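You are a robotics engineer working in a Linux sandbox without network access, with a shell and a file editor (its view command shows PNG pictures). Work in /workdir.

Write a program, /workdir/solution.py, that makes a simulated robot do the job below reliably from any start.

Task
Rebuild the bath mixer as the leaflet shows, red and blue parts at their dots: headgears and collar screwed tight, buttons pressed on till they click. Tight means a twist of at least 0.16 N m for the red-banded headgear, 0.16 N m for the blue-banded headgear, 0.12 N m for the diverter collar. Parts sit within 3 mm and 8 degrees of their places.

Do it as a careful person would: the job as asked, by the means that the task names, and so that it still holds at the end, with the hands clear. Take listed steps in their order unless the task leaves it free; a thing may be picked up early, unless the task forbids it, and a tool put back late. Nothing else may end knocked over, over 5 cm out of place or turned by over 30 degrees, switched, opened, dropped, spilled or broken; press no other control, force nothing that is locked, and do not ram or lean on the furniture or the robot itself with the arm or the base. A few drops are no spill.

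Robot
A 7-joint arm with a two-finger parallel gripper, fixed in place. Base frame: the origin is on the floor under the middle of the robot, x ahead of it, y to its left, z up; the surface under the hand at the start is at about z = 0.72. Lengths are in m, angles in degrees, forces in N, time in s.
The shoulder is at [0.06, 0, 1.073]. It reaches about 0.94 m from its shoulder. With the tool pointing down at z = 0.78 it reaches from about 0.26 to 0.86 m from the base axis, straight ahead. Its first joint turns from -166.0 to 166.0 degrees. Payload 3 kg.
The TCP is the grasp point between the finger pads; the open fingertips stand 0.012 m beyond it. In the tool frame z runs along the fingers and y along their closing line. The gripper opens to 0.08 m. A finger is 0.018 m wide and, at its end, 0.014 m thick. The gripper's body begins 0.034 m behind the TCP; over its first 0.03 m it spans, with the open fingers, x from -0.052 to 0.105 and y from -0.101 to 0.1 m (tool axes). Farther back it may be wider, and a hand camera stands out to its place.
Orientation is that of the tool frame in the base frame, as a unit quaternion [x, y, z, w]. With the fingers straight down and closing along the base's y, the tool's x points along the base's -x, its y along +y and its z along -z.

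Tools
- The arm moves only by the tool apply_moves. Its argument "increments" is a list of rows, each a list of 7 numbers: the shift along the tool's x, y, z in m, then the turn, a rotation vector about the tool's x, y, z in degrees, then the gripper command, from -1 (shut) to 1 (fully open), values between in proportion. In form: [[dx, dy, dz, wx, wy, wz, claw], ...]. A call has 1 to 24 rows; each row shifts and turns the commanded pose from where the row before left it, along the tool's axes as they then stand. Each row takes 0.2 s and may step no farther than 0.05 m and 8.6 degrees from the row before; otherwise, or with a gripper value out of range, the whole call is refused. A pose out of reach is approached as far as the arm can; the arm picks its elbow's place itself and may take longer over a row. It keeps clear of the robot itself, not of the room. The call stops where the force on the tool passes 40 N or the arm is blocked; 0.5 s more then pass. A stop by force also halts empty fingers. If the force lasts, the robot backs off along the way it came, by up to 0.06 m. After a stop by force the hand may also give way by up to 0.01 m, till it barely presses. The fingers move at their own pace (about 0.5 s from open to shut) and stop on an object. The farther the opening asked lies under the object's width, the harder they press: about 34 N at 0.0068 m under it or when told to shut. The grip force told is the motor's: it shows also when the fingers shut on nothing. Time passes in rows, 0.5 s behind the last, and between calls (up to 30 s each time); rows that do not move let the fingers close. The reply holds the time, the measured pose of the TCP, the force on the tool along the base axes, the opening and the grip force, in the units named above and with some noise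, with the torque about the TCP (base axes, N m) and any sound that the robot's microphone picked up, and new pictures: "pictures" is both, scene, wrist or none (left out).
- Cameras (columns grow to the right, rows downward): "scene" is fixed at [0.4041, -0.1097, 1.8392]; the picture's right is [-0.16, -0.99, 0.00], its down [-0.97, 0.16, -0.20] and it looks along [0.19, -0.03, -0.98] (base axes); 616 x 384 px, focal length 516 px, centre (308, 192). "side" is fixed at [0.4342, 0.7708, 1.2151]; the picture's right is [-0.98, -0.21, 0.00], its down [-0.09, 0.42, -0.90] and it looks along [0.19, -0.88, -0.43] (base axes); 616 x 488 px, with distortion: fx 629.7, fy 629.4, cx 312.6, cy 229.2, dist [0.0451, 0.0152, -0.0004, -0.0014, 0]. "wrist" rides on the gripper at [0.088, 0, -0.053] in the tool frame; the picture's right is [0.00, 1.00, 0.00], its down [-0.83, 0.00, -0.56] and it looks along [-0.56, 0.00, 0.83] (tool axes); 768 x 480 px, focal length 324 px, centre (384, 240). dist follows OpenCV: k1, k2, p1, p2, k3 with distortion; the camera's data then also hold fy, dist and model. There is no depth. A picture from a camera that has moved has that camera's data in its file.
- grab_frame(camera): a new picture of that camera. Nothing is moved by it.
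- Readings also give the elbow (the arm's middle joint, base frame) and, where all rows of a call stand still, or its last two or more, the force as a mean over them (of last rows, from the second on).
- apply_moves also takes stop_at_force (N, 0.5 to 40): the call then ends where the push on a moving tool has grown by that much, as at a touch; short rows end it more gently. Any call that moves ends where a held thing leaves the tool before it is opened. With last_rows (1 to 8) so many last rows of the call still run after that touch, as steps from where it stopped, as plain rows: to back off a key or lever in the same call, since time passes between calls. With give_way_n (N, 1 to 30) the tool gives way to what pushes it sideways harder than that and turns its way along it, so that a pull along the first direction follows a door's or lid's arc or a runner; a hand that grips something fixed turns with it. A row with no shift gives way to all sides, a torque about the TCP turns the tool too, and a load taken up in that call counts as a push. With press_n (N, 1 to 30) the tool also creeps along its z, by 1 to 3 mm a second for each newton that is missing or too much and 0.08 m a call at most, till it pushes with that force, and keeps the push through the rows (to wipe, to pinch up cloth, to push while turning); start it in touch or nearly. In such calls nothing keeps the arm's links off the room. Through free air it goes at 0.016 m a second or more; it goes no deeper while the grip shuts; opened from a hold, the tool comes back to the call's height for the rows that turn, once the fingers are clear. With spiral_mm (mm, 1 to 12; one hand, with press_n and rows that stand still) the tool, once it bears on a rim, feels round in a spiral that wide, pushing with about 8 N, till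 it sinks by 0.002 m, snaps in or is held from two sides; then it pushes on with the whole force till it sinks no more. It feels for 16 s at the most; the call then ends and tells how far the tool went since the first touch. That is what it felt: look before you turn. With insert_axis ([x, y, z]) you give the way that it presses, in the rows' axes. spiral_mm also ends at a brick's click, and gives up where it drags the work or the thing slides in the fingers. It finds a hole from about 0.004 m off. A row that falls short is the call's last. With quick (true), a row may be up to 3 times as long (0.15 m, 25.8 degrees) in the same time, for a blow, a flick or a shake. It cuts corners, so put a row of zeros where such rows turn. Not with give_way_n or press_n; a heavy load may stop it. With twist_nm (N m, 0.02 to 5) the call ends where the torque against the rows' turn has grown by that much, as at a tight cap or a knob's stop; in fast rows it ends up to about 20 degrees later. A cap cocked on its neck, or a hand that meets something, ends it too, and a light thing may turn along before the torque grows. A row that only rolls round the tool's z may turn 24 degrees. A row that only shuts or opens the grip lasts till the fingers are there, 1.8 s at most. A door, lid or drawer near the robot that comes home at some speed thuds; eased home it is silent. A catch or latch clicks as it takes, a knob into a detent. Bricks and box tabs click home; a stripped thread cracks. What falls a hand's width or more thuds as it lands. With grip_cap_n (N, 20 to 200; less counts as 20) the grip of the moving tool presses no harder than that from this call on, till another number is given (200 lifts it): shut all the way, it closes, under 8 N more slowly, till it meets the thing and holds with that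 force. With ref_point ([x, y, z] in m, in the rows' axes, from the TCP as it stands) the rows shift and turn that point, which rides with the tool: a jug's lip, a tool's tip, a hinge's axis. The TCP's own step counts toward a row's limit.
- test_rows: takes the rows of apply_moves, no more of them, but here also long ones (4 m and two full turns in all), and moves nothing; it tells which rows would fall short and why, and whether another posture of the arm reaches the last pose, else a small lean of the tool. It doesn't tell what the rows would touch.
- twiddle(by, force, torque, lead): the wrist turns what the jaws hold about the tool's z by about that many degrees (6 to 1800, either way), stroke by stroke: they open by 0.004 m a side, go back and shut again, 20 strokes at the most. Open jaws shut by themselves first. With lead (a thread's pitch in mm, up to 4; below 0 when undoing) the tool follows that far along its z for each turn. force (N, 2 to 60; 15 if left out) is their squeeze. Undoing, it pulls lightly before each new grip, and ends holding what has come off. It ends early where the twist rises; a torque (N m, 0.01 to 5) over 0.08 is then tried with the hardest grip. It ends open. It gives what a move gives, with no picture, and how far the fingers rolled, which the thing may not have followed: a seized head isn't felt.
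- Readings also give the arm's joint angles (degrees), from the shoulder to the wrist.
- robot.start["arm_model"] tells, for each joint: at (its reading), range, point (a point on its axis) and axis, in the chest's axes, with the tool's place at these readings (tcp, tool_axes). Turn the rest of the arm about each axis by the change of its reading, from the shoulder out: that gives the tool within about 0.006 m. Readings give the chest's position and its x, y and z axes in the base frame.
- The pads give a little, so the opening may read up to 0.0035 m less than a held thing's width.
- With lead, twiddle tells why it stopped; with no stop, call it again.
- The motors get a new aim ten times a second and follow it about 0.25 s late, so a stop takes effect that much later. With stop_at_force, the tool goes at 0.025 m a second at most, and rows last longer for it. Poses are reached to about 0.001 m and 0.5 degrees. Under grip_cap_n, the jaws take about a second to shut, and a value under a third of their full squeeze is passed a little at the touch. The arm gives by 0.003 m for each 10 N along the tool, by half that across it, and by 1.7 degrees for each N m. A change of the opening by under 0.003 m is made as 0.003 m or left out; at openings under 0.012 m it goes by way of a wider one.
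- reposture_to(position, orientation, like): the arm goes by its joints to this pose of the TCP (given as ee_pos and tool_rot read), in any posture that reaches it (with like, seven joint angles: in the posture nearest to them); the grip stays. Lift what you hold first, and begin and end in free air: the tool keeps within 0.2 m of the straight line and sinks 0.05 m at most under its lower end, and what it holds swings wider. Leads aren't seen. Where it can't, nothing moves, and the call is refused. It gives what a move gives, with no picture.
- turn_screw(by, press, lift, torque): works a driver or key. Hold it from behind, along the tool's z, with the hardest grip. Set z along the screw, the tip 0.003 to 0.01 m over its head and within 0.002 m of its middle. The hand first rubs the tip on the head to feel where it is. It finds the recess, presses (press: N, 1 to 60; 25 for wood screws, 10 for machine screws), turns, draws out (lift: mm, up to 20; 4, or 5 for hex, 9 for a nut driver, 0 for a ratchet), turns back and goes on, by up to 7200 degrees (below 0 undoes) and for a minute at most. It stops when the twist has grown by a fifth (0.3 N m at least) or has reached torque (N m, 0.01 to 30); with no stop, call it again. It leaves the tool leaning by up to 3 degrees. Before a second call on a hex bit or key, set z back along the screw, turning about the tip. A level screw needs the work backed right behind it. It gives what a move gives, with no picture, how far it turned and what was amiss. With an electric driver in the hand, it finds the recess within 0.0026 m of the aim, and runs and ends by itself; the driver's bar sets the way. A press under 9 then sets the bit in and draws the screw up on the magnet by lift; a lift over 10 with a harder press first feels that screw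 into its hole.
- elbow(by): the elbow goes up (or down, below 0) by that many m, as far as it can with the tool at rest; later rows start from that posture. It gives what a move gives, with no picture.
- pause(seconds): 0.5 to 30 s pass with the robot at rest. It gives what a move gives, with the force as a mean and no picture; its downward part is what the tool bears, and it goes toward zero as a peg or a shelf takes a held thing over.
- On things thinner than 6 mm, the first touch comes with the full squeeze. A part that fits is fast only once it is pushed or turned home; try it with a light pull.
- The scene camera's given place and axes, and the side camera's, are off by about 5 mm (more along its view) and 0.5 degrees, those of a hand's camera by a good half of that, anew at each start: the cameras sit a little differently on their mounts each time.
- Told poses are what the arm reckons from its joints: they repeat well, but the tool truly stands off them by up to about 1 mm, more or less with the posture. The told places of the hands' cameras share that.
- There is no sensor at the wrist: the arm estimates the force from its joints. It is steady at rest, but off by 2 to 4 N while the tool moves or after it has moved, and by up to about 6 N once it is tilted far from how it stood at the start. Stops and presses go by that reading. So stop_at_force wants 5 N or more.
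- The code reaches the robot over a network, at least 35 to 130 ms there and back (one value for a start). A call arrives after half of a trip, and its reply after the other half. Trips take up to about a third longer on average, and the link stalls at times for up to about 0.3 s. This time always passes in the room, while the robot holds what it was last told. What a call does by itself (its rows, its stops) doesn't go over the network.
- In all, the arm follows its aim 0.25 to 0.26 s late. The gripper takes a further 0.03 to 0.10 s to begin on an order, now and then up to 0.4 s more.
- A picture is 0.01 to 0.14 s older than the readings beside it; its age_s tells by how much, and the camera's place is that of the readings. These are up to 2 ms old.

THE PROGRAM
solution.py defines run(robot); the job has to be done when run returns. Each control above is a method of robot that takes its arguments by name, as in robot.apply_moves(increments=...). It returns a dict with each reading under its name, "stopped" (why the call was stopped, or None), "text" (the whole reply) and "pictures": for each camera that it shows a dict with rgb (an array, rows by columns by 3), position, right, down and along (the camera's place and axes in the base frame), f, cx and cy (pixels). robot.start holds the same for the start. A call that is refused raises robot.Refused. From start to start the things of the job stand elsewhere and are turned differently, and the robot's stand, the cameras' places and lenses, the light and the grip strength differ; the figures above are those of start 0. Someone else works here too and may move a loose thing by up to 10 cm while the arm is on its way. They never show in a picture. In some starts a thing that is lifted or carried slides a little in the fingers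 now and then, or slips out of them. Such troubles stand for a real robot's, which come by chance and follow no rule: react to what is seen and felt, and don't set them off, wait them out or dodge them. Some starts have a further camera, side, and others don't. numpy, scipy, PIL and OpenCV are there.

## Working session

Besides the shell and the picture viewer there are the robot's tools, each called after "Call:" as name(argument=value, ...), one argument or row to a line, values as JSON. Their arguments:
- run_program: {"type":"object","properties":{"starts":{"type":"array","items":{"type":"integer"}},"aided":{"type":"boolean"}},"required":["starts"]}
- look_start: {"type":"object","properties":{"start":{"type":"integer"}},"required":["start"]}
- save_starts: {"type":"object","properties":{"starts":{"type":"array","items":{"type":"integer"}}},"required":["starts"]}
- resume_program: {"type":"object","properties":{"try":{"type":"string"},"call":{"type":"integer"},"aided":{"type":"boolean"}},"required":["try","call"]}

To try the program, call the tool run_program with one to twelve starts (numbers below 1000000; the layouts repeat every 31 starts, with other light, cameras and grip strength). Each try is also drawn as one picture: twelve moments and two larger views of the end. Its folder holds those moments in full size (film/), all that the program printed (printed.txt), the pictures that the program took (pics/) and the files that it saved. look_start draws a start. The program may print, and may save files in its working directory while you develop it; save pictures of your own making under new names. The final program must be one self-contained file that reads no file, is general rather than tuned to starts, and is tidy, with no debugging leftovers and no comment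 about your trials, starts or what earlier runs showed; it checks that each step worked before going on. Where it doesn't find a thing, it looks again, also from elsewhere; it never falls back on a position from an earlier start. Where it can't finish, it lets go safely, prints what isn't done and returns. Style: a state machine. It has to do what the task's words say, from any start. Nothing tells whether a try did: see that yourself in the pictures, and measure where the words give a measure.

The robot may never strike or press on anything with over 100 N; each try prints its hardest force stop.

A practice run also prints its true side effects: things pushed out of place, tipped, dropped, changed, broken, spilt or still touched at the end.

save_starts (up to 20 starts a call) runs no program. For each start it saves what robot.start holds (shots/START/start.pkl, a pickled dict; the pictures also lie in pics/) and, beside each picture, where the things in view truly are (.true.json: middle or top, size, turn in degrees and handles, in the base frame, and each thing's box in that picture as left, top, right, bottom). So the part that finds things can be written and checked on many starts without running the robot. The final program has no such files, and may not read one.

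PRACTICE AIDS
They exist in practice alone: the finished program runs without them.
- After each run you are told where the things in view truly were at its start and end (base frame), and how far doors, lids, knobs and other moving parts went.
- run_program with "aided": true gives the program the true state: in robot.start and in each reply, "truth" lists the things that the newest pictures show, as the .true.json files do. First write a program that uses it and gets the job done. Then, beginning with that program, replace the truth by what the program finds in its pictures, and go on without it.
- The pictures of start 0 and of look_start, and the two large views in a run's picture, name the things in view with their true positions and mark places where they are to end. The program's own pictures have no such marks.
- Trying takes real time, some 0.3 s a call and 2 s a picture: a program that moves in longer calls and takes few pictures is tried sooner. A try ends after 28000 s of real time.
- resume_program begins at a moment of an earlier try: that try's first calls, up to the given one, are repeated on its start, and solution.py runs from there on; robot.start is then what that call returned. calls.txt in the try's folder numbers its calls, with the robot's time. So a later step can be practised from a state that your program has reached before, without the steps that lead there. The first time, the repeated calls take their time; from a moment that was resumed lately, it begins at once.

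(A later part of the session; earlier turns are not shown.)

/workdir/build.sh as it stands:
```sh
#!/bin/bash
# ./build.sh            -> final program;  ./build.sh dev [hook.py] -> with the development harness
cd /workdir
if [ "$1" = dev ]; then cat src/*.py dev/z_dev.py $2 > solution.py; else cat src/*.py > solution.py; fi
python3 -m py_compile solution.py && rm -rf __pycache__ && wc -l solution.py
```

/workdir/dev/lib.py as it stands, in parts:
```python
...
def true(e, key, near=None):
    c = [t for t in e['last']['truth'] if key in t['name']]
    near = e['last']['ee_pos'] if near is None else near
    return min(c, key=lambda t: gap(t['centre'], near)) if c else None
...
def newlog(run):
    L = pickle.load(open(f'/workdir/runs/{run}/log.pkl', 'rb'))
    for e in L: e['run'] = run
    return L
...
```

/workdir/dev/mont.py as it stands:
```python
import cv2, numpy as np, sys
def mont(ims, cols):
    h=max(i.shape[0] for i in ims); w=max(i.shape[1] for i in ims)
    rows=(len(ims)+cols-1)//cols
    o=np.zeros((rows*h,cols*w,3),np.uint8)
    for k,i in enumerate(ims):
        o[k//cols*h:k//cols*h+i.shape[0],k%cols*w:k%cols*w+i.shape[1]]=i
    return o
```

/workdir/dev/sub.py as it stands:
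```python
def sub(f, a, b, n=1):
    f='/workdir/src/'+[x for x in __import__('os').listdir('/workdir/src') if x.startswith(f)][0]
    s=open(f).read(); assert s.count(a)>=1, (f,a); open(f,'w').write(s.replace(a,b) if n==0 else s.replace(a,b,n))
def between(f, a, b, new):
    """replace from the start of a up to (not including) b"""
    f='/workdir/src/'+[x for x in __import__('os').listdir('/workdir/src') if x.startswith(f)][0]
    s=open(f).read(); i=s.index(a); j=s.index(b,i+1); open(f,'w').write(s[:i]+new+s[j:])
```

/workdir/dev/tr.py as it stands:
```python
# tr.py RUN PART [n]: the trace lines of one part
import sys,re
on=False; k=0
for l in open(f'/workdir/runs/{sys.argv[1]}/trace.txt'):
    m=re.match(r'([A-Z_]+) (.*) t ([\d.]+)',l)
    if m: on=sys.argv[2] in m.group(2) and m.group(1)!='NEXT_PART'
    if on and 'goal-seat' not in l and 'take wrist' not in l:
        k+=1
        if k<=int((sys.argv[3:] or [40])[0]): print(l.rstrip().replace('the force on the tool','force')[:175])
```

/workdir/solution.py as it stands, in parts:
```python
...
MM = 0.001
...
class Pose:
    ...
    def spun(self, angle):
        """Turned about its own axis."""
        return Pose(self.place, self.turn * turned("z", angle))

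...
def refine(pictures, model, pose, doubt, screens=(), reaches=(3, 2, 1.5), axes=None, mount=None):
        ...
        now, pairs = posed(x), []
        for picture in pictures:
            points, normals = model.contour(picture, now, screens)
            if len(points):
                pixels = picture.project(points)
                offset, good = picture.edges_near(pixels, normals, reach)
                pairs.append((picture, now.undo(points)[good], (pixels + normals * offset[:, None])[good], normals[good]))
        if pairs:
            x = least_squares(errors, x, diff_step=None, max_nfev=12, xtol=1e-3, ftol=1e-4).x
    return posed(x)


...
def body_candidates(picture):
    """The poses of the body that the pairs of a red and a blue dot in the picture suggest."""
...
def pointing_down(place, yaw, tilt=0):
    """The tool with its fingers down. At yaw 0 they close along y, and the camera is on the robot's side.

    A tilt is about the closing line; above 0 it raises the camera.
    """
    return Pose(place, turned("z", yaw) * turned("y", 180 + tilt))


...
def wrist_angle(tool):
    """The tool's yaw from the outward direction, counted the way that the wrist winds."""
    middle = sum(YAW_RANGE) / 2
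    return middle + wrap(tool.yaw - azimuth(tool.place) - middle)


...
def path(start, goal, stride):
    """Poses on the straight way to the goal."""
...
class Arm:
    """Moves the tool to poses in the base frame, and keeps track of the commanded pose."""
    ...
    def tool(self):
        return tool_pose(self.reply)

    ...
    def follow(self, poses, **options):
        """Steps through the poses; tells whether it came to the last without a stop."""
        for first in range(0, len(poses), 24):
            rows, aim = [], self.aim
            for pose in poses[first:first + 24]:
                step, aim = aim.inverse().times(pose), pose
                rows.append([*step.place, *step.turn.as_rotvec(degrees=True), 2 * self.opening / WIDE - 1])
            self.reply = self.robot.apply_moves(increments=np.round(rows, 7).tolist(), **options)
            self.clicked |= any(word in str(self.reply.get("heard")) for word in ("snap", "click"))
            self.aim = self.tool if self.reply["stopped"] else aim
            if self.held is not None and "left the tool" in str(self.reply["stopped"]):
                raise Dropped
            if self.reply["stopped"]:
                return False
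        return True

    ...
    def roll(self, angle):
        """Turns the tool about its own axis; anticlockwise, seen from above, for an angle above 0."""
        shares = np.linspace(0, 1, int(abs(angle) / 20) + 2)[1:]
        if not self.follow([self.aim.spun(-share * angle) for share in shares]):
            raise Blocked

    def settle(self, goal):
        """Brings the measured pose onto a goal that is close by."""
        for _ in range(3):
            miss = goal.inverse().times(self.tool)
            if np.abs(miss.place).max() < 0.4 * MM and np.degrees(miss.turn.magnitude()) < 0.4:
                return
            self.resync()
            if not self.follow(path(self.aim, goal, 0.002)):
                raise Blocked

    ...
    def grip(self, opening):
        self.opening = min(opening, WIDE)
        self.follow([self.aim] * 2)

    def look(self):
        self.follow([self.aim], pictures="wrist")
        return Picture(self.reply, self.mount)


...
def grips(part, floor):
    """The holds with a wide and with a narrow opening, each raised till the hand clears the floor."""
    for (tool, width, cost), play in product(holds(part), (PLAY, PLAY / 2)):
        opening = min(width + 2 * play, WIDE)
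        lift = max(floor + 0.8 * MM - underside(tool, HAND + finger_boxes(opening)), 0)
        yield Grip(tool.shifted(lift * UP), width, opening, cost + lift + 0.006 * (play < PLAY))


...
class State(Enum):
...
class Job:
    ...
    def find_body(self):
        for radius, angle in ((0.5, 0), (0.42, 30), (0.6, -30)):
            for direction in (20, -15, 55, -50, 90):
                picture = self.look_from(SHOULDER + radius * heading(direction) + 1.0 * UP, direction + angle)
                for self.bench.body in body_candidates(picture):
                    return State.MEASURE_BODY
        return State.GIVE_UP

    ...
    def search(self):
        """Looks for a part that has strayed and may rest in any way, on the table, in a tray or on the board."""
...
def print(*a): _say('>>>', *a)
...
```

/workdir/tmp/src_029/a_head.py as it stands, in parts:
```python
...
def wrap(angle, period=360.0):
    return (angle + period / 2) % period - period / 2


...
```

```bash
cd /workdir && ./py - <<'EOF'
from sub import *
sub('f','floor + 0.8 * MM - underside','floor + 1.2 * MM - underside')
sub('f','''            if not self.follow(path(self.aim, goal, 0.002)):
                raise Blocked''','''            if not self.follow(path(self.aim, goal, 0.002), stop_at_force=15):
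                raise Blocked''')
sub('f','''        for first in range(0, len(poses), 24):
            rows, aim = [], self.aim
            for pose in poses[first:first + 24]:''','''        for begin in range(0, len(poses), 24):
            rows, aim = [], self.aim
            for pose in poses[begin:begin + 24]:''')
sub('c','diff_step=None, ','')
sub('g','''                for self.bench.body in body_candidates(picture):
                    return State.MEASURE_BODY
''','''                body = next(body_candidates(picture), None)
                if body is not None:
                    self.bench.body = body
                    return State.MEASURE_BODY
''')
EOF
./build.sh; python3 -m pyflakes solution.py; awk 'length>120 {print FILENAME": "FNR": "length}' src/*.py | wc -l; awk 'length>120 {print FILENAME":"FNR": "$0}' src/*.py
python3 - <<'EOF'
import ast,re
s=open('/workdir/solution.py').read(); t=ast.parse(s)
names=set()
for n in ast.walk(t):
    if isinstance(n,(ast.FunctionDef,ast.ClassDef)): names.add(n.name)
for n in t.body:
    if isinstance(n,ast.Assign): names|={x.id for x in n.targets if isinstance(x,ast.Name)}
    if isinstance(n,(ast.Import,ast.ImportFrom)): names|={(a.asname or a.name) for a in n.names}
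print([n for n in names if len(re.findall(r'\b'+n+r'\b',s))<2])
EOF
grep -h "take wrist" runs/027_start*/trace.txt | wc -l; for f in runs/027_start*/trace.txt runs/029_start*/trace.txt; do python3 - $f <<'EOF'
import sys,re
L=open(sys.argv[1]).read().split('\n'); out=[]; cur=None; g=None
for l in L:
    if l.startswith('TIGHTEN'): cur=[l.split()[2][:4],'']; out.append(cur)
    elif not l.startswith(' '): cur=None
    m=re.search(r' g ([\d.]+)',l)
    if m and g is None: g=m[1]
    if cur is not None:
        if 'take' in l: cur[1]+='.'
        m=re.search(r'row (\d+).* T (-?[\d.]+)',l)
        if m: cur[1]+=f'[{m[1]}]'
print(sys.argv[1][5:16],g,out)
EOF
done
```

```text
1635 solution.py
29
src/c_shapes.py:159:         return np.vstack([own.apply(points) for lathe, own in self.placed(pose) for _, points in lathe.patches(1.5 * MM)])
src/c_shapes.py:223:                 pairs.append((picture, now.undo(points)[good], (pixels + normals * offset[:, None])[good], normals[good]))
src/d_things.py:10: TAP = Lathe((0, 30), (22.4, 30), (22.4, 74.4, "o"), (12.8, 74.4), (12.8, 79.4, "o"), (10.5, 79.4, "o"), (10.5, 68), (0, 68))
src/d_things.py:25: PISTON = Lathe((0, 0), (8, 0.8, "o|", "brass"), (8, 18.8, "o"), (6.5, 20), (5.5, 20, "|"), (5.5, 34), (6, 34, "o|", "grey"),
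src/d_things.py:27: COLLAR = Lathe((12.5, 0, "o"), (16, 0, "o|"), (16, 10), (15.8, 11.6, "o"), (14, 14, "o", "grey"), (6.4, 14, "o"), (6.4, 11),
src/d_things.py:29: JUMPER = Lathe((0, 0), (9.1, 0.2, "o"), (9.1, 3), (9.5, 3.1, "o|"), (9.5, 6, "o"), (8.2, 7, "", "brass"), (4.7, 7, "|", "brass"),
src/d_things.py:32: SHROUD = Lathe((19.3, 0, "o"), (22.1, 0, "o|"), (22, 18, "|"), (20, 25, "|"), (16, 31), (11.9, 33.9, "o|"), (12, 37, "o", "grey"),
src/d_things.py:40:     return Lathe((0, 3), (5.2, 3), (5.2, 0, "o"), (10, 0, "o"), (10, 4), (16.4, 4.7, "o|"), (16.4, 6, "", "brass"), (12.5, 6, "", "brass"), (12.5, 20),
src/d_things.py:41:                  (9, 20, "o|", colour), (9.1, 30.1, "o"), (8, 31, "", colour), (4.3, 31, "o|", "brass"), (4.5, 58.5, "o"),
src/d_things.py:62:         Box((-53, -20, -47), (-30, 20, -92)), Box((68, -20, -44), (120, 20, -92)), Box((-50, -50, -100), (50, 50, -250))]
src/e_find.py:47:     return mount, refine(pictures, BODY, rough.at(TABLE), [0.01, 0.01, 0.001, 0, 0, 3], reaches=(4, 3, 2, 1.5), mount=mount)
src/e_find.py:86:                 found += [(row.max(), start.shifted(own[row.argmax()])) for row, own in zip(scores.reshape(len(places), -1), shifts)]
src/e_find.py:119:                                lattice([0.0015] * 3, 0.75 * MM), screens, broad=step > 3) for twist in twists), key=first)
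src/e_find.py:134:         pose = refine(pictures, part.model, pose, [MM, MM, MM, 3, 3, 3 * (part.kind == "handle")], screens, axes=pose.turn)
src/e_find.py:141:     _, pose = best_shift(pictures, part.model, seat.shifted(0.013 * UP), lattice([0.0015, 0.0015, 0.0135], 1.5 * MM), screens, True)
src/e_find.py:151:     pose = refine([picture], part.model, picture.tool.times(held), [0, 0.5 * MM, MM, 0, 0, 2], screens, axes=picture.tool.turn)
src/e_find.py:188:                        if score > 0.28 and not any(overlap(part, pose, other, poses[0]) for other, poses in found.items() if poses)]
src/f_arm.py:47:     return [Pose(start.place + share * way, turned("z", share * swing) * start.turn * Rotation.from_rotvec(share * rest))
src/f_arm.py:218:         return [(solid, pose) for solid, pose in self.solids(but) if isinstance(solid, Box) or gap(pose.place, place) < 0.1]
src/f_arm.py:298:             yield centred, np.ptp(between), 0.015 + 0.3 * np.ptp(between) + 0.5 * (abs(aside) + short) + 1e-4 * abs(tilt)
src/f_arm.py:321:     turns = [(sideways, tilt) for tilt in range(-45, STEEP + 1, 2)] + [(sideways + turn, 0) for turn in (0, 90, -90, -180)]
src/f_arm.py:329:             yield (200 if rest is None else rest + 0.3 * abs(pose.lean - rest)) + 0.1 * astray, tool.shifted(max(sunk, 0) * UP)
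src/g_job.py:111:             views = [pointing_down(place + lift * UP - back * heading(outward), outward + share * angle) for angle in angles]
src/g_job.py:170:             body = refine(pictures, self.bench.mixer(), body.at(TABLE), [0.005, 0.005, MM, 0, 0, 2], reaches=(4, 3, 2, 1.5))
src/g_job.py:195:         self.lookouts = [(place, angle) for angle in (0, 80, -80)] + [(other, angle) for angle in (0, 70) for other in grid]
src/g_job.py:312:             failures = sum(gap(miss.place, grip.tool.place) < 0.004 and abs(miss.matrix[:, 1] @ grip.tool.matrix[:, 1]) > 0.85
src/g_job.py:314:             return merit(grip.tool, HAND + finger_boxes(grip.opening) + finger_boxes(grip.width), cloud) - grip.cost - 0.012 * failures
src/g_job.py:316:         grip = max((grip for grip in grips(part, bench.floor(middle)) if not straddles(grip, walls)), key=worth, default=None)
src/g_job.py:480:             free = arm.follow([arm.aim.spun(angle) for angle in np.linspace(0, 24 if stops else 60, 25)[1:]], twist_nm=part.twist)
['pull_tray', 'park', 'press', 'measure_body', 'find_body', 'tighten', 'pick', 'measure', 'give_up', 'carry', 'unscrew', 'next_part', 'return_trays', 'check', 'screw']
294
027_start10 22.8 [['coll', '..[9].[16]'], ['head', '..[9]..[14].[3]'], ['head', '..[8].[4]']]
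027_start15 44.3 [['coll', '..[3].[5]'], ['head', '..[10].[8]'], ['head', '..[9].[8]']]
027_start19 43.6 [['coll', '..[6].[3]'], ['head', '..[11].[8]'], ['head', '..[9].[10]']]
027_start23 27.5 [['coll', '..[3].[4]'], ['head', '..[8].[4]'], ['head', '..[14].[9]']]
027_start27 24.1 [['coll', '..[5]..[2].[3]'], ['head', '..[4].[10]'], ['head', '..[10].[9]']]
027_start28 34.9 [['coll', '.[4]..[15].[3]'], ['head', '..[7].[3]'], ['head', '..[13].[10]']]
027_start29 27.0 [['coll', '.[3].[10]'], ['head', '..[10].[13]'], ['head', '..[12].[5]']]
027_start30 40.7 [['coll', '..[10].[3]'], ['head', '..[6].[3]'], ['head', '..[8].[8]']]
027_start5/ 21.0 [['coll', '..[4].[3]'], ['head', '...[13].[3]'], ['head', '...[16].[3]']]
027_start6/ 35.1 [['coll', '..[3].[8]'], ['head', '..[9].[8]'], ['head', '..[12].[12]']]
027_start8/ 31.4 [['coll', '..[3].[4]'], ['head', '..[8].[8]'], ['head', '..[6].[6]']]
027_start9/ 38.5 [['coll', '..[13].[3]'], ['head', '..[10].[3]'], ['head', '..[11].[5]']]
029_start0/ 34.1 [['coll', '.[24].[12]'], ['head', '..[19].[8]'], ['head', '..[24].[8]']]
029_start1/ 43.9 [['coll', '..[3].[7]'], ['head', '..[9].[9]'], ['head', '..[13].[8]']]
029_start12 27.0 [['coll', '..[10].[2]'], ['head', '..[8].[3]'], ['head', '..[12].[10]']]
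029_start16 26.6 [['coll', '..[4].[6]'], ['head', '..[7].[3]'], ['head', '..[12].[3]']]
029_start17 31.6 [['coll', '.[5]..[3]..[8].[3]'], ['head', '..[8].[4]'], ['head', '..[7].[4]']]
029_start18 31.5 [['coll', '.[19].[21]'], ['head', '..[16].[14]'], ['head', '..[11].[5]']]
029_start4/ 32.1 [['coll', '.[7]..[19].[16]'], ['head', '..[11].[10]'], ['head', '..[10].[4]']]
029_start7/ 37.5 [['coll', '..[3].[6]'], ['head', '..[10].[3]'], ['head', '..[10].[3]']]
python3.13: No module named pyflakes
```

```bash
cd /workdir && ./py - <<'EOF'
from lib import *
import glob,re
for run in sorted(glob.glob('runs/02[279]_*')):
    run=os.path.basename(run); L=newlog(run); s=run
    for name,key in (('diverter collar','collar'),('hot headgear','headgear'),('cold headgear','headgear')):
        a=[e for e in L if e['tag'].endswith('INSERT_'+name)]; c=[e for e in L if e['tag'].endswith('CHECK_'+name)]
        if not a or not c: continue
        ta=true(a[-1],key); tc=true(c[-1],key)
        if ta is None or tc is None: continue
        s+='  %s turn %.0f end-body %.0f z %.3f'%(key[:4],1080+wrap(ta['yaw']-tc['yaw']),wrap(tc['yaw']-c[-1]['body'][1]),tc['centre'][2])
    print(s)
EOF
python3 dev/tr.py 027_start29 "diverter collar" 40 | tail -16; python3 dev/tr.py 029_start17 "diverter collar" 140 | tail -16; ls runs/027_start29; tail -30 runs/027_start29/printed.txt
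```

```text
022_start10  coll turn 1066 end-body -84 z 0.809
022_start11  coll turn 1075 end-body -19 z 0.809  head turn 1087 end-body -90 z 0.826  head turn 1085 end-body -50 z 0.826
022_start12  coll turn 1076 end-body -5 z 0.809  head turn 1086 end-body -71 z 0.826  head turn 1089 end-body -48 z 0.826
022_start13
022_start14
022_start19  coll turn 1082 end-body -30 z 0.809  head turn 1086 end-body -81 z 0.826  head turn 1086 end-body -34 z 0.826
022_start22  coll turn 1060 end-body -30 z 0.809  head turn 1086 end-body -87 z 0.826  head turn 1086 end-body -37 z 0.826
022_start3  coll turn 1034 end-body -5 z 0.809  head turn 1090 end-body -80 z 0.826  head turn 1083 end-body -43 z 0.826
022_start5  coll turn 1071 end-body -16 z 0.809  head turn 1088 end-body -86 z 0.826  head turn 1089 end-body -54 z 0.826
022_start6  coll turn 1079 end-body -24 z 0.809  head turn 1086 end-body -81 z 0.826  head turn 1087 end-body -62 z 0.826
022_start8  coll turn 1084 end-body -45 z 0.809  head turn 1088 end-body -88 z 0.826  head turn 1085 end-body -35 z 0.826
022_start9  coll turn 1073 end-body -50 z 0.809  head turn 1083 end-body -82 z 0.826  head turn 1088 end-body -38 z 0.826
027_start10  coll turn 1080 end-body -95 z 0.809  head turn 1091 end-body -86 z 0.826  head turn 1089 end-body -43 z 0.826
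027_start15  coll turn 1069 end-body -59 z 0.809  head turn 1083 end-body -83 z 0.826  head turn 1087 end-body -37 z 0.826
027_start19  coll turn 1077 end-body -12 z 0.809  head turn 1084 end-body -79 z 0.826  head turn 1089 end-body -4 z 0.826
027_start23  coll turn 1074 end-body -19 z 0.809  head turn 1087 end-body -82 z 0.826  head turn 1090 end-body -55 z 0.826
027_start27  coll turn 1080 end-body -95 z 0.809  head turn 1087 end-body -83 z 0.826  head turn 1087 end-body -53 z 0.826
027_start28  coll turn 1071 end-body -21 z 0.809  head turn 1086 end-body -76 z 0.826  head turn 1088 end-body -55 z 0.826
027_start29  coll turn 1012 end-body 48 z 0.809  head turn 1089 end-body -94 z 0.826  head turn 1092 end-body -52 z 0.826
027_start30  coll turn 1079 end-body -25 z 0.809  head turn 1089 end-body -83 z 0.826  head turn 1085 end-body -51 z 0.826
027_start5  coll turn 1070 end-body -15 z 0.809  head turn 1089 end-body -86 z 0.826  head turn 1088 end-body -53 z 0.826
027_start6  coll turn 1069 end-body -14 z 0.809  head turn 1088 end-body -83 z 0.826  head turn 1088 end-body -63 z 0.826
027_start8  coll turn 1068 end-body -39 z 0.809  head turn 1088 end-body -88 z 0.826  head turn 1085 end-body -35 z 0.826
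027_start9  coll turn 1079 end-body -49 z 0.809  head turn 1087 end-body -78 z 0.826  head turn 1091 end-body -41 z 0.826
029_start0  coll turn 1069 end-body -29 z 0.809  head turn 1091 end-body 171 z 0.826  head turn 1085 end-body -158 z 0.826
029_start1  coll turn 1071 end-body -15 z 0.809  head turn 1089 end-body -84 z 0.826  head turn 1087 end-body -61 z 0.826
029_start12  coll turn 1080 end-body -124 z 0.809  head turn 1090 end-body -74 z 0.826  head turn 1087 end-body -47 z 0.826
029_start16  coll turn 1067 end-body 3 z 0.809  head turn 1086 end-body -66 z 0.826  head turn 1084 end-body -34 z 0.826
029_start17  coll turn 1076 end-body -6 z 0.809  head turn 1084 end-body -84 z 0.826  head turn 1087 end-body -37 z 0.826
029_start18  coll turn 1061 end-body -12 z 0.809  head turn 1086 end-body -56 z 0.826  head turn 1084 end-body 9 z 0.826
029_start4  coll turn 1080 end-body -16 z 0.809  head turn 1088 end-body -83 z 0.826  head turn 1086 end-body -31 z 0.826
029_start7  coll turn 1069 end-body -31 z 0.809  head turn 1087 end-body -74 z 0.826  head turn 1088 end-body -48 z 0.826
MEASURE diverter collar t 101.9
    pin #22 0.70 z 3.7 lean 0.0 yaw -1.8 err [-0.3  0.7 -0.3] tilt 0 yaw -90.0
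PICK diverter collar t 111.3
    grip wrist 1 tilt 0 open 47 cost 0.0 room 6.4
    gripped [-0.3  0.  14.6] w 31.3 g 27.0
CARRY diverter collar t 130.7
    held #25 0.61 [-0.3  0.  14.6] lean 0.2 w 31.3 err [ 0.1 -0.5 -0.2] tilt 0 yaw -18.0
INSERT diverter collar t 135.9
    held #26 0.64 [-0.3  0.  14.6] lean 0.2 w 31.3 err [-0.7  0.6 -0.2] tilt 0 yaw -18.0
SCREW diverter collar t 147.5
TIGHTEN diverter collar t 199.3
    stop in row 3: the torque grew by the a  F [-0.6, -1.7, -1.7] T -0.1 wrist 17 w 30.6 z 0.8167
    stop in row 10: the torque grew by the   F [0.3, -1.5, -1.0] T 0.07 wrist 9 w 30.6 z 0.8166
CHECK diverter collar t 215.9
    on_ #28 0.60 z 82.3 lean 0.0 yaw 0.0 err [-0.6  0.7  0.3] tilt 0 yaw 50.0
>>> The diverter collar is fitted.
PICK diverter collar t 155.5
    grip wrist -5 tilt 0 open 47 cost 0.0 room 7.0
    gripped [-0.2 -0.  15.2] w 30.8 g 30.8
CARRY diverter collar t 173.6
    held #29 0.56 [-0.2 -0.  15.2] lean 0.4 w 30.8 err [ 0.1 -0.6  0. ] tilt 0 yaw -11.0
INSERT diverter collar t 179.2
    held #30 0.57 [-0.2 -0.  15.2] lean 0.4 w 30.8 err [ 0.4 -0.5  0.1] tilt 0 yaw -11.0
SCREW diverter collar t 190.8
TIGHTEN diverter collar t 240.6
    stop in row 5: the torque grew by the a  F [-0.2, -1.5, -0.1] T -0.07 wrist 12 w 31.1 z 0.8174
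    stop in row 3: the torque grew by the a  F [-0.5, 0.7, 0.5] T -0.06 wrist -14 w 31.4 z 0.8163
    stop in row 8: the torque grew by the a  F [0.1, -0.7, 1.1] T -0.12 wrist 67 w 31.1 z 0.8165
    stop in row 3: the torque grew by the a  F [0.2, -0.7, 1.7] T -0.05 wrist 67 w 31.1 z 0.8168
CHECK diverter collar t 297.7
    on_ #33 0.46 z 82.2 lean 0.0 yaw 0.0 err [-0.1  0.2  0.2] tilt 0 yaw -7.0
>>> The diverter collar is fitted.
calls.txt
film
film.png
log.pkl
pics
printed.txt
solution.py
trace.txt
settle rms [0.3 0.3 0.3] | >>> The mixer is rebuilt. t=1113.6 real=1345 cpu=52 MEASURE_BODY:1 SURVEY:15 MEASURE:15 PICK:15 PRESS:3 SCREW:3 TIGHTEN:3 RETURN_TRAYS:1
```

```bash
cd /workdir
for r in 027_start29 027_start5 027_start15; do grep "TIGHTEN diverter" runs/$r/trace.txt; t=$(grep "TIGHTEN diverter" runs/$r/trace.txt | awk '{print $5}'); grep -n " $t" runs/$r/calls.txt | cut -c1-200; done; head -5 runs/027_start29/calls.txt | cut -c1-200
cat > dev/x_twist.py <<'EOF'

def run(robot):
    arm = Arm(robot); arm.opening = 0; centre = arm.tool.place.copy(); out = []
    def yaw():
        arm.look(); c = [t for t in arm.reply['truth'] if 'collar' in t['name']]
        return c[0]['yaw'] if c else None
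    def rest():
        arm.follow([arm.aim] * 4); return arm.reply['torque'][2]
    arm.grip(0.04); arm.roll(70 - wrist_angle(arm.aim)); y0 = yaw()
    for k, step in enumerate([20, 20] + [6] * 12 + [15] * 3):
        arm.settle(pointing_down(centre, arm.tool.yaw)); t0 = rest(); arm.grip(0); t1 = rest()
        arm.follow([arm.aim.spun(a) for a in np.linspace(0, step, 7)[1:]]); heard = arm.reply.get('heard')
        t2 = rest(); g = arm.reply['grip_force']; lag = wrap(arm.tool.yaw - arm.aim.yaw); arm.grip(0.04); t3 = rest()
        out.append(f'{step} y{-wrap(yaw() - y0):.0f} T {t0:.2f} {t1:.2f} {t2:.2f} {t3:.2f} d{t2 - t3:.2f} lag{lag:.1f} {heard or ""}')
    print('grip', g); print('\n'.join(out))
EOF
cat src/*.py dev/x_twist.py > solution.py
```

```text
TIGHTEN diverter collar t 199.3
124:124 199.3 s apply_moves
TIGHTEN diverter collar t 203.9
129:129 203.9 s apply_moves
TIGHTEN diverter collar t 192.5
126:126 192.5 s apply_moves
1 2.4 s apply_moves
2 3.1 s apply_moves
3 6.3 s apply_moves
4 7.8 s apply_moves
5 9.5 s apply_moves
```

Call:
resume_program(
  try="027_start29",
  call=124,
  aided=true,
)

```text
start 29: the program ran to its end; ended at 385 s after 144 calls; force stops 0; side effects: none; picture: runs/030_start29/film.png
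truly, at the start (base frame, m): bath mixer body middle [0.67, -0.031, 0.766], turned -88.0 degrees; tap jumper middle [0.598, 0.332, 0.737], turned -95.0 degrees; fibre sealing ring middle [0.587, 0.212, 0.734], turned -95.0 degrees; bell shroud middle [0.657, 0.206, 0.742], turned -95.0 degrees; crosshead handle middle [0.725, 0.318, 0.732], turned -50.0 degrees; tap jumper middle [0.58, -0.26, 0.737], turned -90.0 degrees; fibre sealing ring middle [0.58, -0.38, 0.734], turned -90.0 degrees; bell shroud middle [0.65, -0.38, 0.742], turned -90.0 degrees; crosshead handle middle [0.708, -0.262, 0.732], turned -45.0 degrees; diverter piston middle [0.721, 0.188, 0.747], turned -95.0 degrees; red-banded headgear middle [0.657, 0.326, 0.754], turned -95.0 degrees; red tap button middle [0.725, 0.248, 0.73], turned -95.0 degrees; blue-banded headgear middle [0.64, -0.26, 0.754], turned -90.0 degrees; blue tap button middle [0.714, -0.332, 0.73], turned -90.0 degrees; diverter collar middle [0.716, -0.392, 0.731], turned -90.0 degrees; cold tap tray middle [0.648, -0.32, 0.728], turned -90.0 degrees
truly, at the end (base frame, m): bath mixer body middle [0.67, -0.031, 0.766], turned -88.0 degrees; tap jumper middle [0.598, 0.332, 0.737], turned -95.0 degrees; fibre sealing ring middle [0.587, 0.212, 0.734], turned -95.0 degrees; bell shroud middle [0.657, 0.206, 0.742], turned -95.0 degrees; crosshead handle middle [0.725, 0.318, 0.732], turned -50.0 degrees; tap jumper middle [0.58, -0.26, 0.737], turned -90.0 degrees; fibre sealing ring middle [0.58, -0.38, 0.734], turned -90.0 degrees; bell shroud middle [0.65, -0.38, 0.742], turned -90.0 degrees; crosshead handle middle [0.708, -0.262, 0.732], turned -45.0 degrees; diverter piston middle [0.701, -0.029, 0.813], turned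 -124.0 degrees; red-banded headgear middle [0.657, 0.326, 0.754], turned -95.0 degrees; red tap button middle [0.725, 0.248, 0.73], turned -95.0 degrees; blue-banded headgear middle [0.64, -0.26, 0.754], turned -90.0 degrees; blue tap button middle [0.714, -0.332, 0.73], turned -90.0 degrees; diverter collar middle [0.701, -0.03, 0.809], turned -18.0 degrees; hot tap tray middle [0.66, 0.266, 0.728], turned -95.0 degrees
grip 27.0
20 y20 T -0.07 -0.02 -0.11 -0.10 d-0.01 lag0.2 
20 y40 T -0.10 -0.09 -0.07 -0.05 d-0.02 lag0.4 
6 y46 T -0.06 -0.11 -0.11 -0.16 d0.05 lag0.0 
6 y52 T -0.16 -0.11 0.02 0.01 d0.01 lag0.3 
6 y58 T 0.01 -0.04 0.25 0.18 d0.07 lag0.1 
6 y64 T 0.18 0.19 0.12 0.01 d0.11 lag0.1 
6 y69 T 0.00 0.02 0.01 -0.13 d0.14 lag0.3 
6 y75 T -0.13 -0.16 0.07 -0.06 d0.13 lag0.4 
6 y80 T -0.06 -0.06 0.31 0.15 d0.16 lag0.3 
6 y80 T 0.15 0.16 0.14 -0.11 d0.25 lag0.3 
6 y80 T -0.10 -0.11 -0.01 -0.07 d0.06 lag0.3 
6 y80 T -0.07 -0.07 0.08 -0.03 d0.11 lag0.3 
6 y80 T -0.01 -0.03 0.24 -0.05 d0.29 lag0.7 
6 y80 T 0.12 0.16 0.19 -0.19 d0.38 lag0.3 
15 y80 T -0.09 0.00 -0.03 0.02 d-0.05 lag-0.2 
15 y80 T 0.04 0.02 0.34 0.03 d0.31 lag0.4 
15 y80 T 0.01 0.00 -0.05 0.01 d-0.06 lag0.2
```

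Call:
resume_program(
  try="027_start5",
  call=129,
  aided=true,
)

```text
start 5: the program ran to its end; ended at 397 s after 161 calls; force stops 0; side effects: none; picture: runs/031_start5/film.png
truly, at the start (base frame, m): bath mixer body middle [0.489, 0.5, 0.766], turned -43.0 degrees; tap jumper middle [0.182, 0.713, 0.737], turned -48.0 degrees; fibre sealing ring middle [0.263, 0.624, 0.734], turned -48.0 degrees; bell shroud middle [0.315, 0.671, 0.742], turned -48.0 degrees; crosshead handle middle [0.278, 0.798, 0.732], turned -3.0 degrees; tap jumper middle [0.594, 0.297, 0.737], turned -45.0 degrees; fibre sealing ring middle [0.679, 0.212, 0.734], turned -45.0 degrees; bell shroud middle [0.728, 0.261, 0.742], turned -45.0 degrees; crosshead handle middle [0.686, 0.386, 0.732], turned 0.0 degrees; diverter piston middle [0.372, 0.707, 0.747], turned -48.0 degrees; red-banded headgear middle [0.227, 0.753, 0.754], turned -48.0 degrees; red tap button middle [0.33, 0.75, 0.73], turned -48.0 degrees; blue-banded headgear middle [0.636, 0.339, 0.754], turned -45.0 degrees; blue tap button middle [0.74, 0.341, 0.73], turned -45.0 degrees; diverter collar middle [0.784, 0.3, 0.731], turned -45.0 degrees; hot tap tray middle [0.273, 0.714, 0.728], turned -48.0 degrees
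truly, at the end (base frame, m): bath mixer body middle [0.488, 0.5, 0.766], turned -43.0 degrees; tap jumper middle [0.182, 0.713, 0.737], turned -48.0 degrees; fibre sealing ring middle [0.263, 0.624, 0.734], turned -48.0 degrees; bell shroud middle [0.315, 0.671, 0.742], turned -48.0 degrees; crosshead handle middle [0.278, 0.798, 0.732], turned -3.0 degrees; tap jumper middle [0.594, 0.297, 0.737], turned -45.0 degrees; fibre sealing ring middle [0.679, 0.212, 0.734], turned -45.0 degrees; bell shroud middle [0.728, 0.261, 0.742], turned -45.0 degrees; crosshead handle middle [0.686, 0.386, 0.732], turned 0.0 degrees; diverter piston middle [0.509, 0.522, 0.813], turned -62.0 degrees; red-banded headgear middle [0.227, 0.753, 0.754], turned -48.0 degrees; red tap button middle [0.33, 0.75, 0.73], turned -48.0 degrees; blue-banded headgear middle [0.636, 0.339, 0.754], turned -45.0 degrees; blue tap button middle [0.74, 0.341, 0.73], turned -45.0 degrees; diverter collar middle [0.509, 0.523, 0.809], turned 23.0 degrees; cold tap tray middle [0.685, 0.302, 0.728], turned -45.0 degrees
grip 21.1
20 y19 T 0.07 0.05 0.16 0.15 d0.01 lag0.1 
20 y38 T 0.10 0.07 -0.03 -0.04 d0.01 lag0.1 
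6 y43 T -0.08 -0.10 -0.16 -0.18 d0.02 lag0.3 
6 y48 T -0.15 -0.16 -0.09 -0.10 d0.01 lag0.4 
6 y54 T -0.06 -0.08 0.09 0.05 d0.04 lag0.0 
6 y60 T 0.07 0.09 0.13 0.03 d0.10 lag0.2 
6 y66 T 0.04 0.02 0.04 0.02 d0.02 lag-0.0 
6 y71 T 0.01 0.00 0.14 -0.01 d0.15 lag0.4 
6 y77 T -0.02 0.00 0.14 -0.09 d0.23 lag0.1 
6 y78 T -0.07 -0.05 0.23 -0.06 d0.29 lag0.3 
6 y78 T -0.03 -0.04 0.27 0.02 d0.25 lag0.3 
6 y78 T 0.03 -0.02 0.15 -0.03 d0.18 lag0.2 
6 y78 T -0.02 -0.01 0.13 0.03 d0.10 lag0.2 
6 y78 T 0.03 0.05 0.25 0.03 d0.22 lag0.4 
15 y78 T 0.05 0.06 0.27 0.07 d0.20 lag0.2 
15 y78 T 0.03 0.03 0.06 -0.06 d0.12 lag0.2 
15 y78 T -0.04 -0.03 0.22 0.01 d0.21 lag0.5
```

Call:
resume_program(
  try="027_start15",
  call=126,
  aided=true,
)

```text
start 15: the program ran to its end; ended at 377 s after 147 calls; force stops 0; side effects: none; picture: runs/032_start15/film.png
truly, at the start (base frame, m): bath mixer body middle [0.684, 0.008, 0.766], turned -96.0 degrees; tap jumper middle [0.592, 0.395, 0.737], turned -99.0 degrees; fibre sealing ring middle [0.572, 0.276, 0.734], turned -99.0 degrees; bell shroud middle [0.641, 0.265, 0.742], turned -99.0 degrees; crosshead handle middle [0.735, 0.371, 0.732], turned 102.0 degrees; tap jumper middle [0.58, -0.21, 0.737], turned -90.0 degrees; fibre sealing ring middle [0.58, -0.33, 0.734], turned -90.0 degrees; bell shroud middle [0.65, -0.33, 0.742], turned -90.0 degrees; crosshead handle middle [0.708, -0.212, 0.732], turned -45.0 degrees; diverter piston middle [0.705, 0.243, 0.747], turned -99.0 degrees; red-banded headgear middle [0.651, 0.385, 0.754], turned -99.0 degrees; red tap button middle [0.711, 0.281, 0.73], turned -13.0 degrees; blue-banded headgear middle [0.64, -0.21, 0.754], turned -90.0 degrees; blue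 tap button middle [0.72, -0.291, 0.73], turned -36.0 degrees; diverter collar middle [0.716, -0.342, 0.731], turned -90.0 degrees; hot tap tray middle [0.649, 0.325, 0.728], turned -99.0 degrees
truly, at the end (base frame, m): bath mixer body middle [0.684, 0.008, 0.766], turned -95.0 degrees; tap jumper middle [0.592, 0.395, 0.737], turned -99.0 degrees; fibre sealing ring middle [0.572, 0.276, 0.734], turned -99.0 degrees; bell shroud middle [0.641, 0.265, 0.742], turned -99.0 degrees; crosshead handle middle [0.735, 0.371, 0.732], turned 102.0 degrees; tap jumper middle [0.58, -0.21, 0.737], turned -90.0 degrees; fibre sealing ring middle [0.58, -0.33, 0.734], turned -90.0 degrees; bell shroud middle [0.65, -0.33, 0.742], turned -90.0 degrees; crosshead handle middle [0.708, -0.212, 0.732], turned -45.0 degrees; diverter piston middle [0.715, 0.005, 0.813], turned -119.0 degrees; red-banded headgear middle [0.651, 0.385, 0.754], turned -99.0 degrees; red tap button middle [0.711, 0.281, 0.73], turned -13.0 degrees; blue-banded headgear middle [0.64, -0.21, 0.754], turned -90.0 degrees; blue tap button middle [0.72, -0.291, 0.73], turned -36.0 degrees; diverter collar middle [0.715, 0.005, 0.809], turned -76.0 degrees; cold tap tray middle [0.648, -0.27, 0.728], turned -90.0 degrees
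grip 43.6
20 y20 T -0.02 0.08 0.06 0.07 d-0.01 lag-0.2 
20 y40 T 0.03 0.00 -0.11 -0.07 d-0.04 lag-0.1 
6 y46 T 0.06 0.10 0.06 0.02 d0.04 lag0.1 
6 y52 T -0.01 0.01 0.02 0.10 d-0.08 lag-0.1 
6 y58 T 0.06 0.10 -0.02 -0.09 d0.07 lag0.2 
6 y64 T -0.08 -0.09 0.12 0.00 d0.12 lag0.1 
6 y70 T 0.00 -0.02 0.12 -0.08 d0.20 lag0.3 
6 y75 T -0.09 -0.08 0.15 0.00 d0.15 lag0.5 
6 y79 T 0.01 0.03 0.52 -0.01 d0.53 lag1.1 
6 y79 T -0.03 0.00 0.44 0.05 d0.39 lag0.7 
6 y79 T 0.03 0.02 0.23 0.01 d0.22 lag0.3 
6 y79 T 0.01 0.01 0.20 0.03 d0.17 lag0.6 
6 y79 T 0.02 0.03 0.66 -0.09 d0.75 lag1.1 
6 y79 T -0.10 -0.07 0.49 -0.10 d0.59 lag1.1 
15 y79 T -0.10 -0.10 0.09 0.02 d0.07 lag0.1 
15 y79 T -0.01 -0.01 0.59 -0.04 d0.63 lag1.1 
15 y79 T -0.06 -0.04 0.07 -0.01 d0.08 lag-0.0
```

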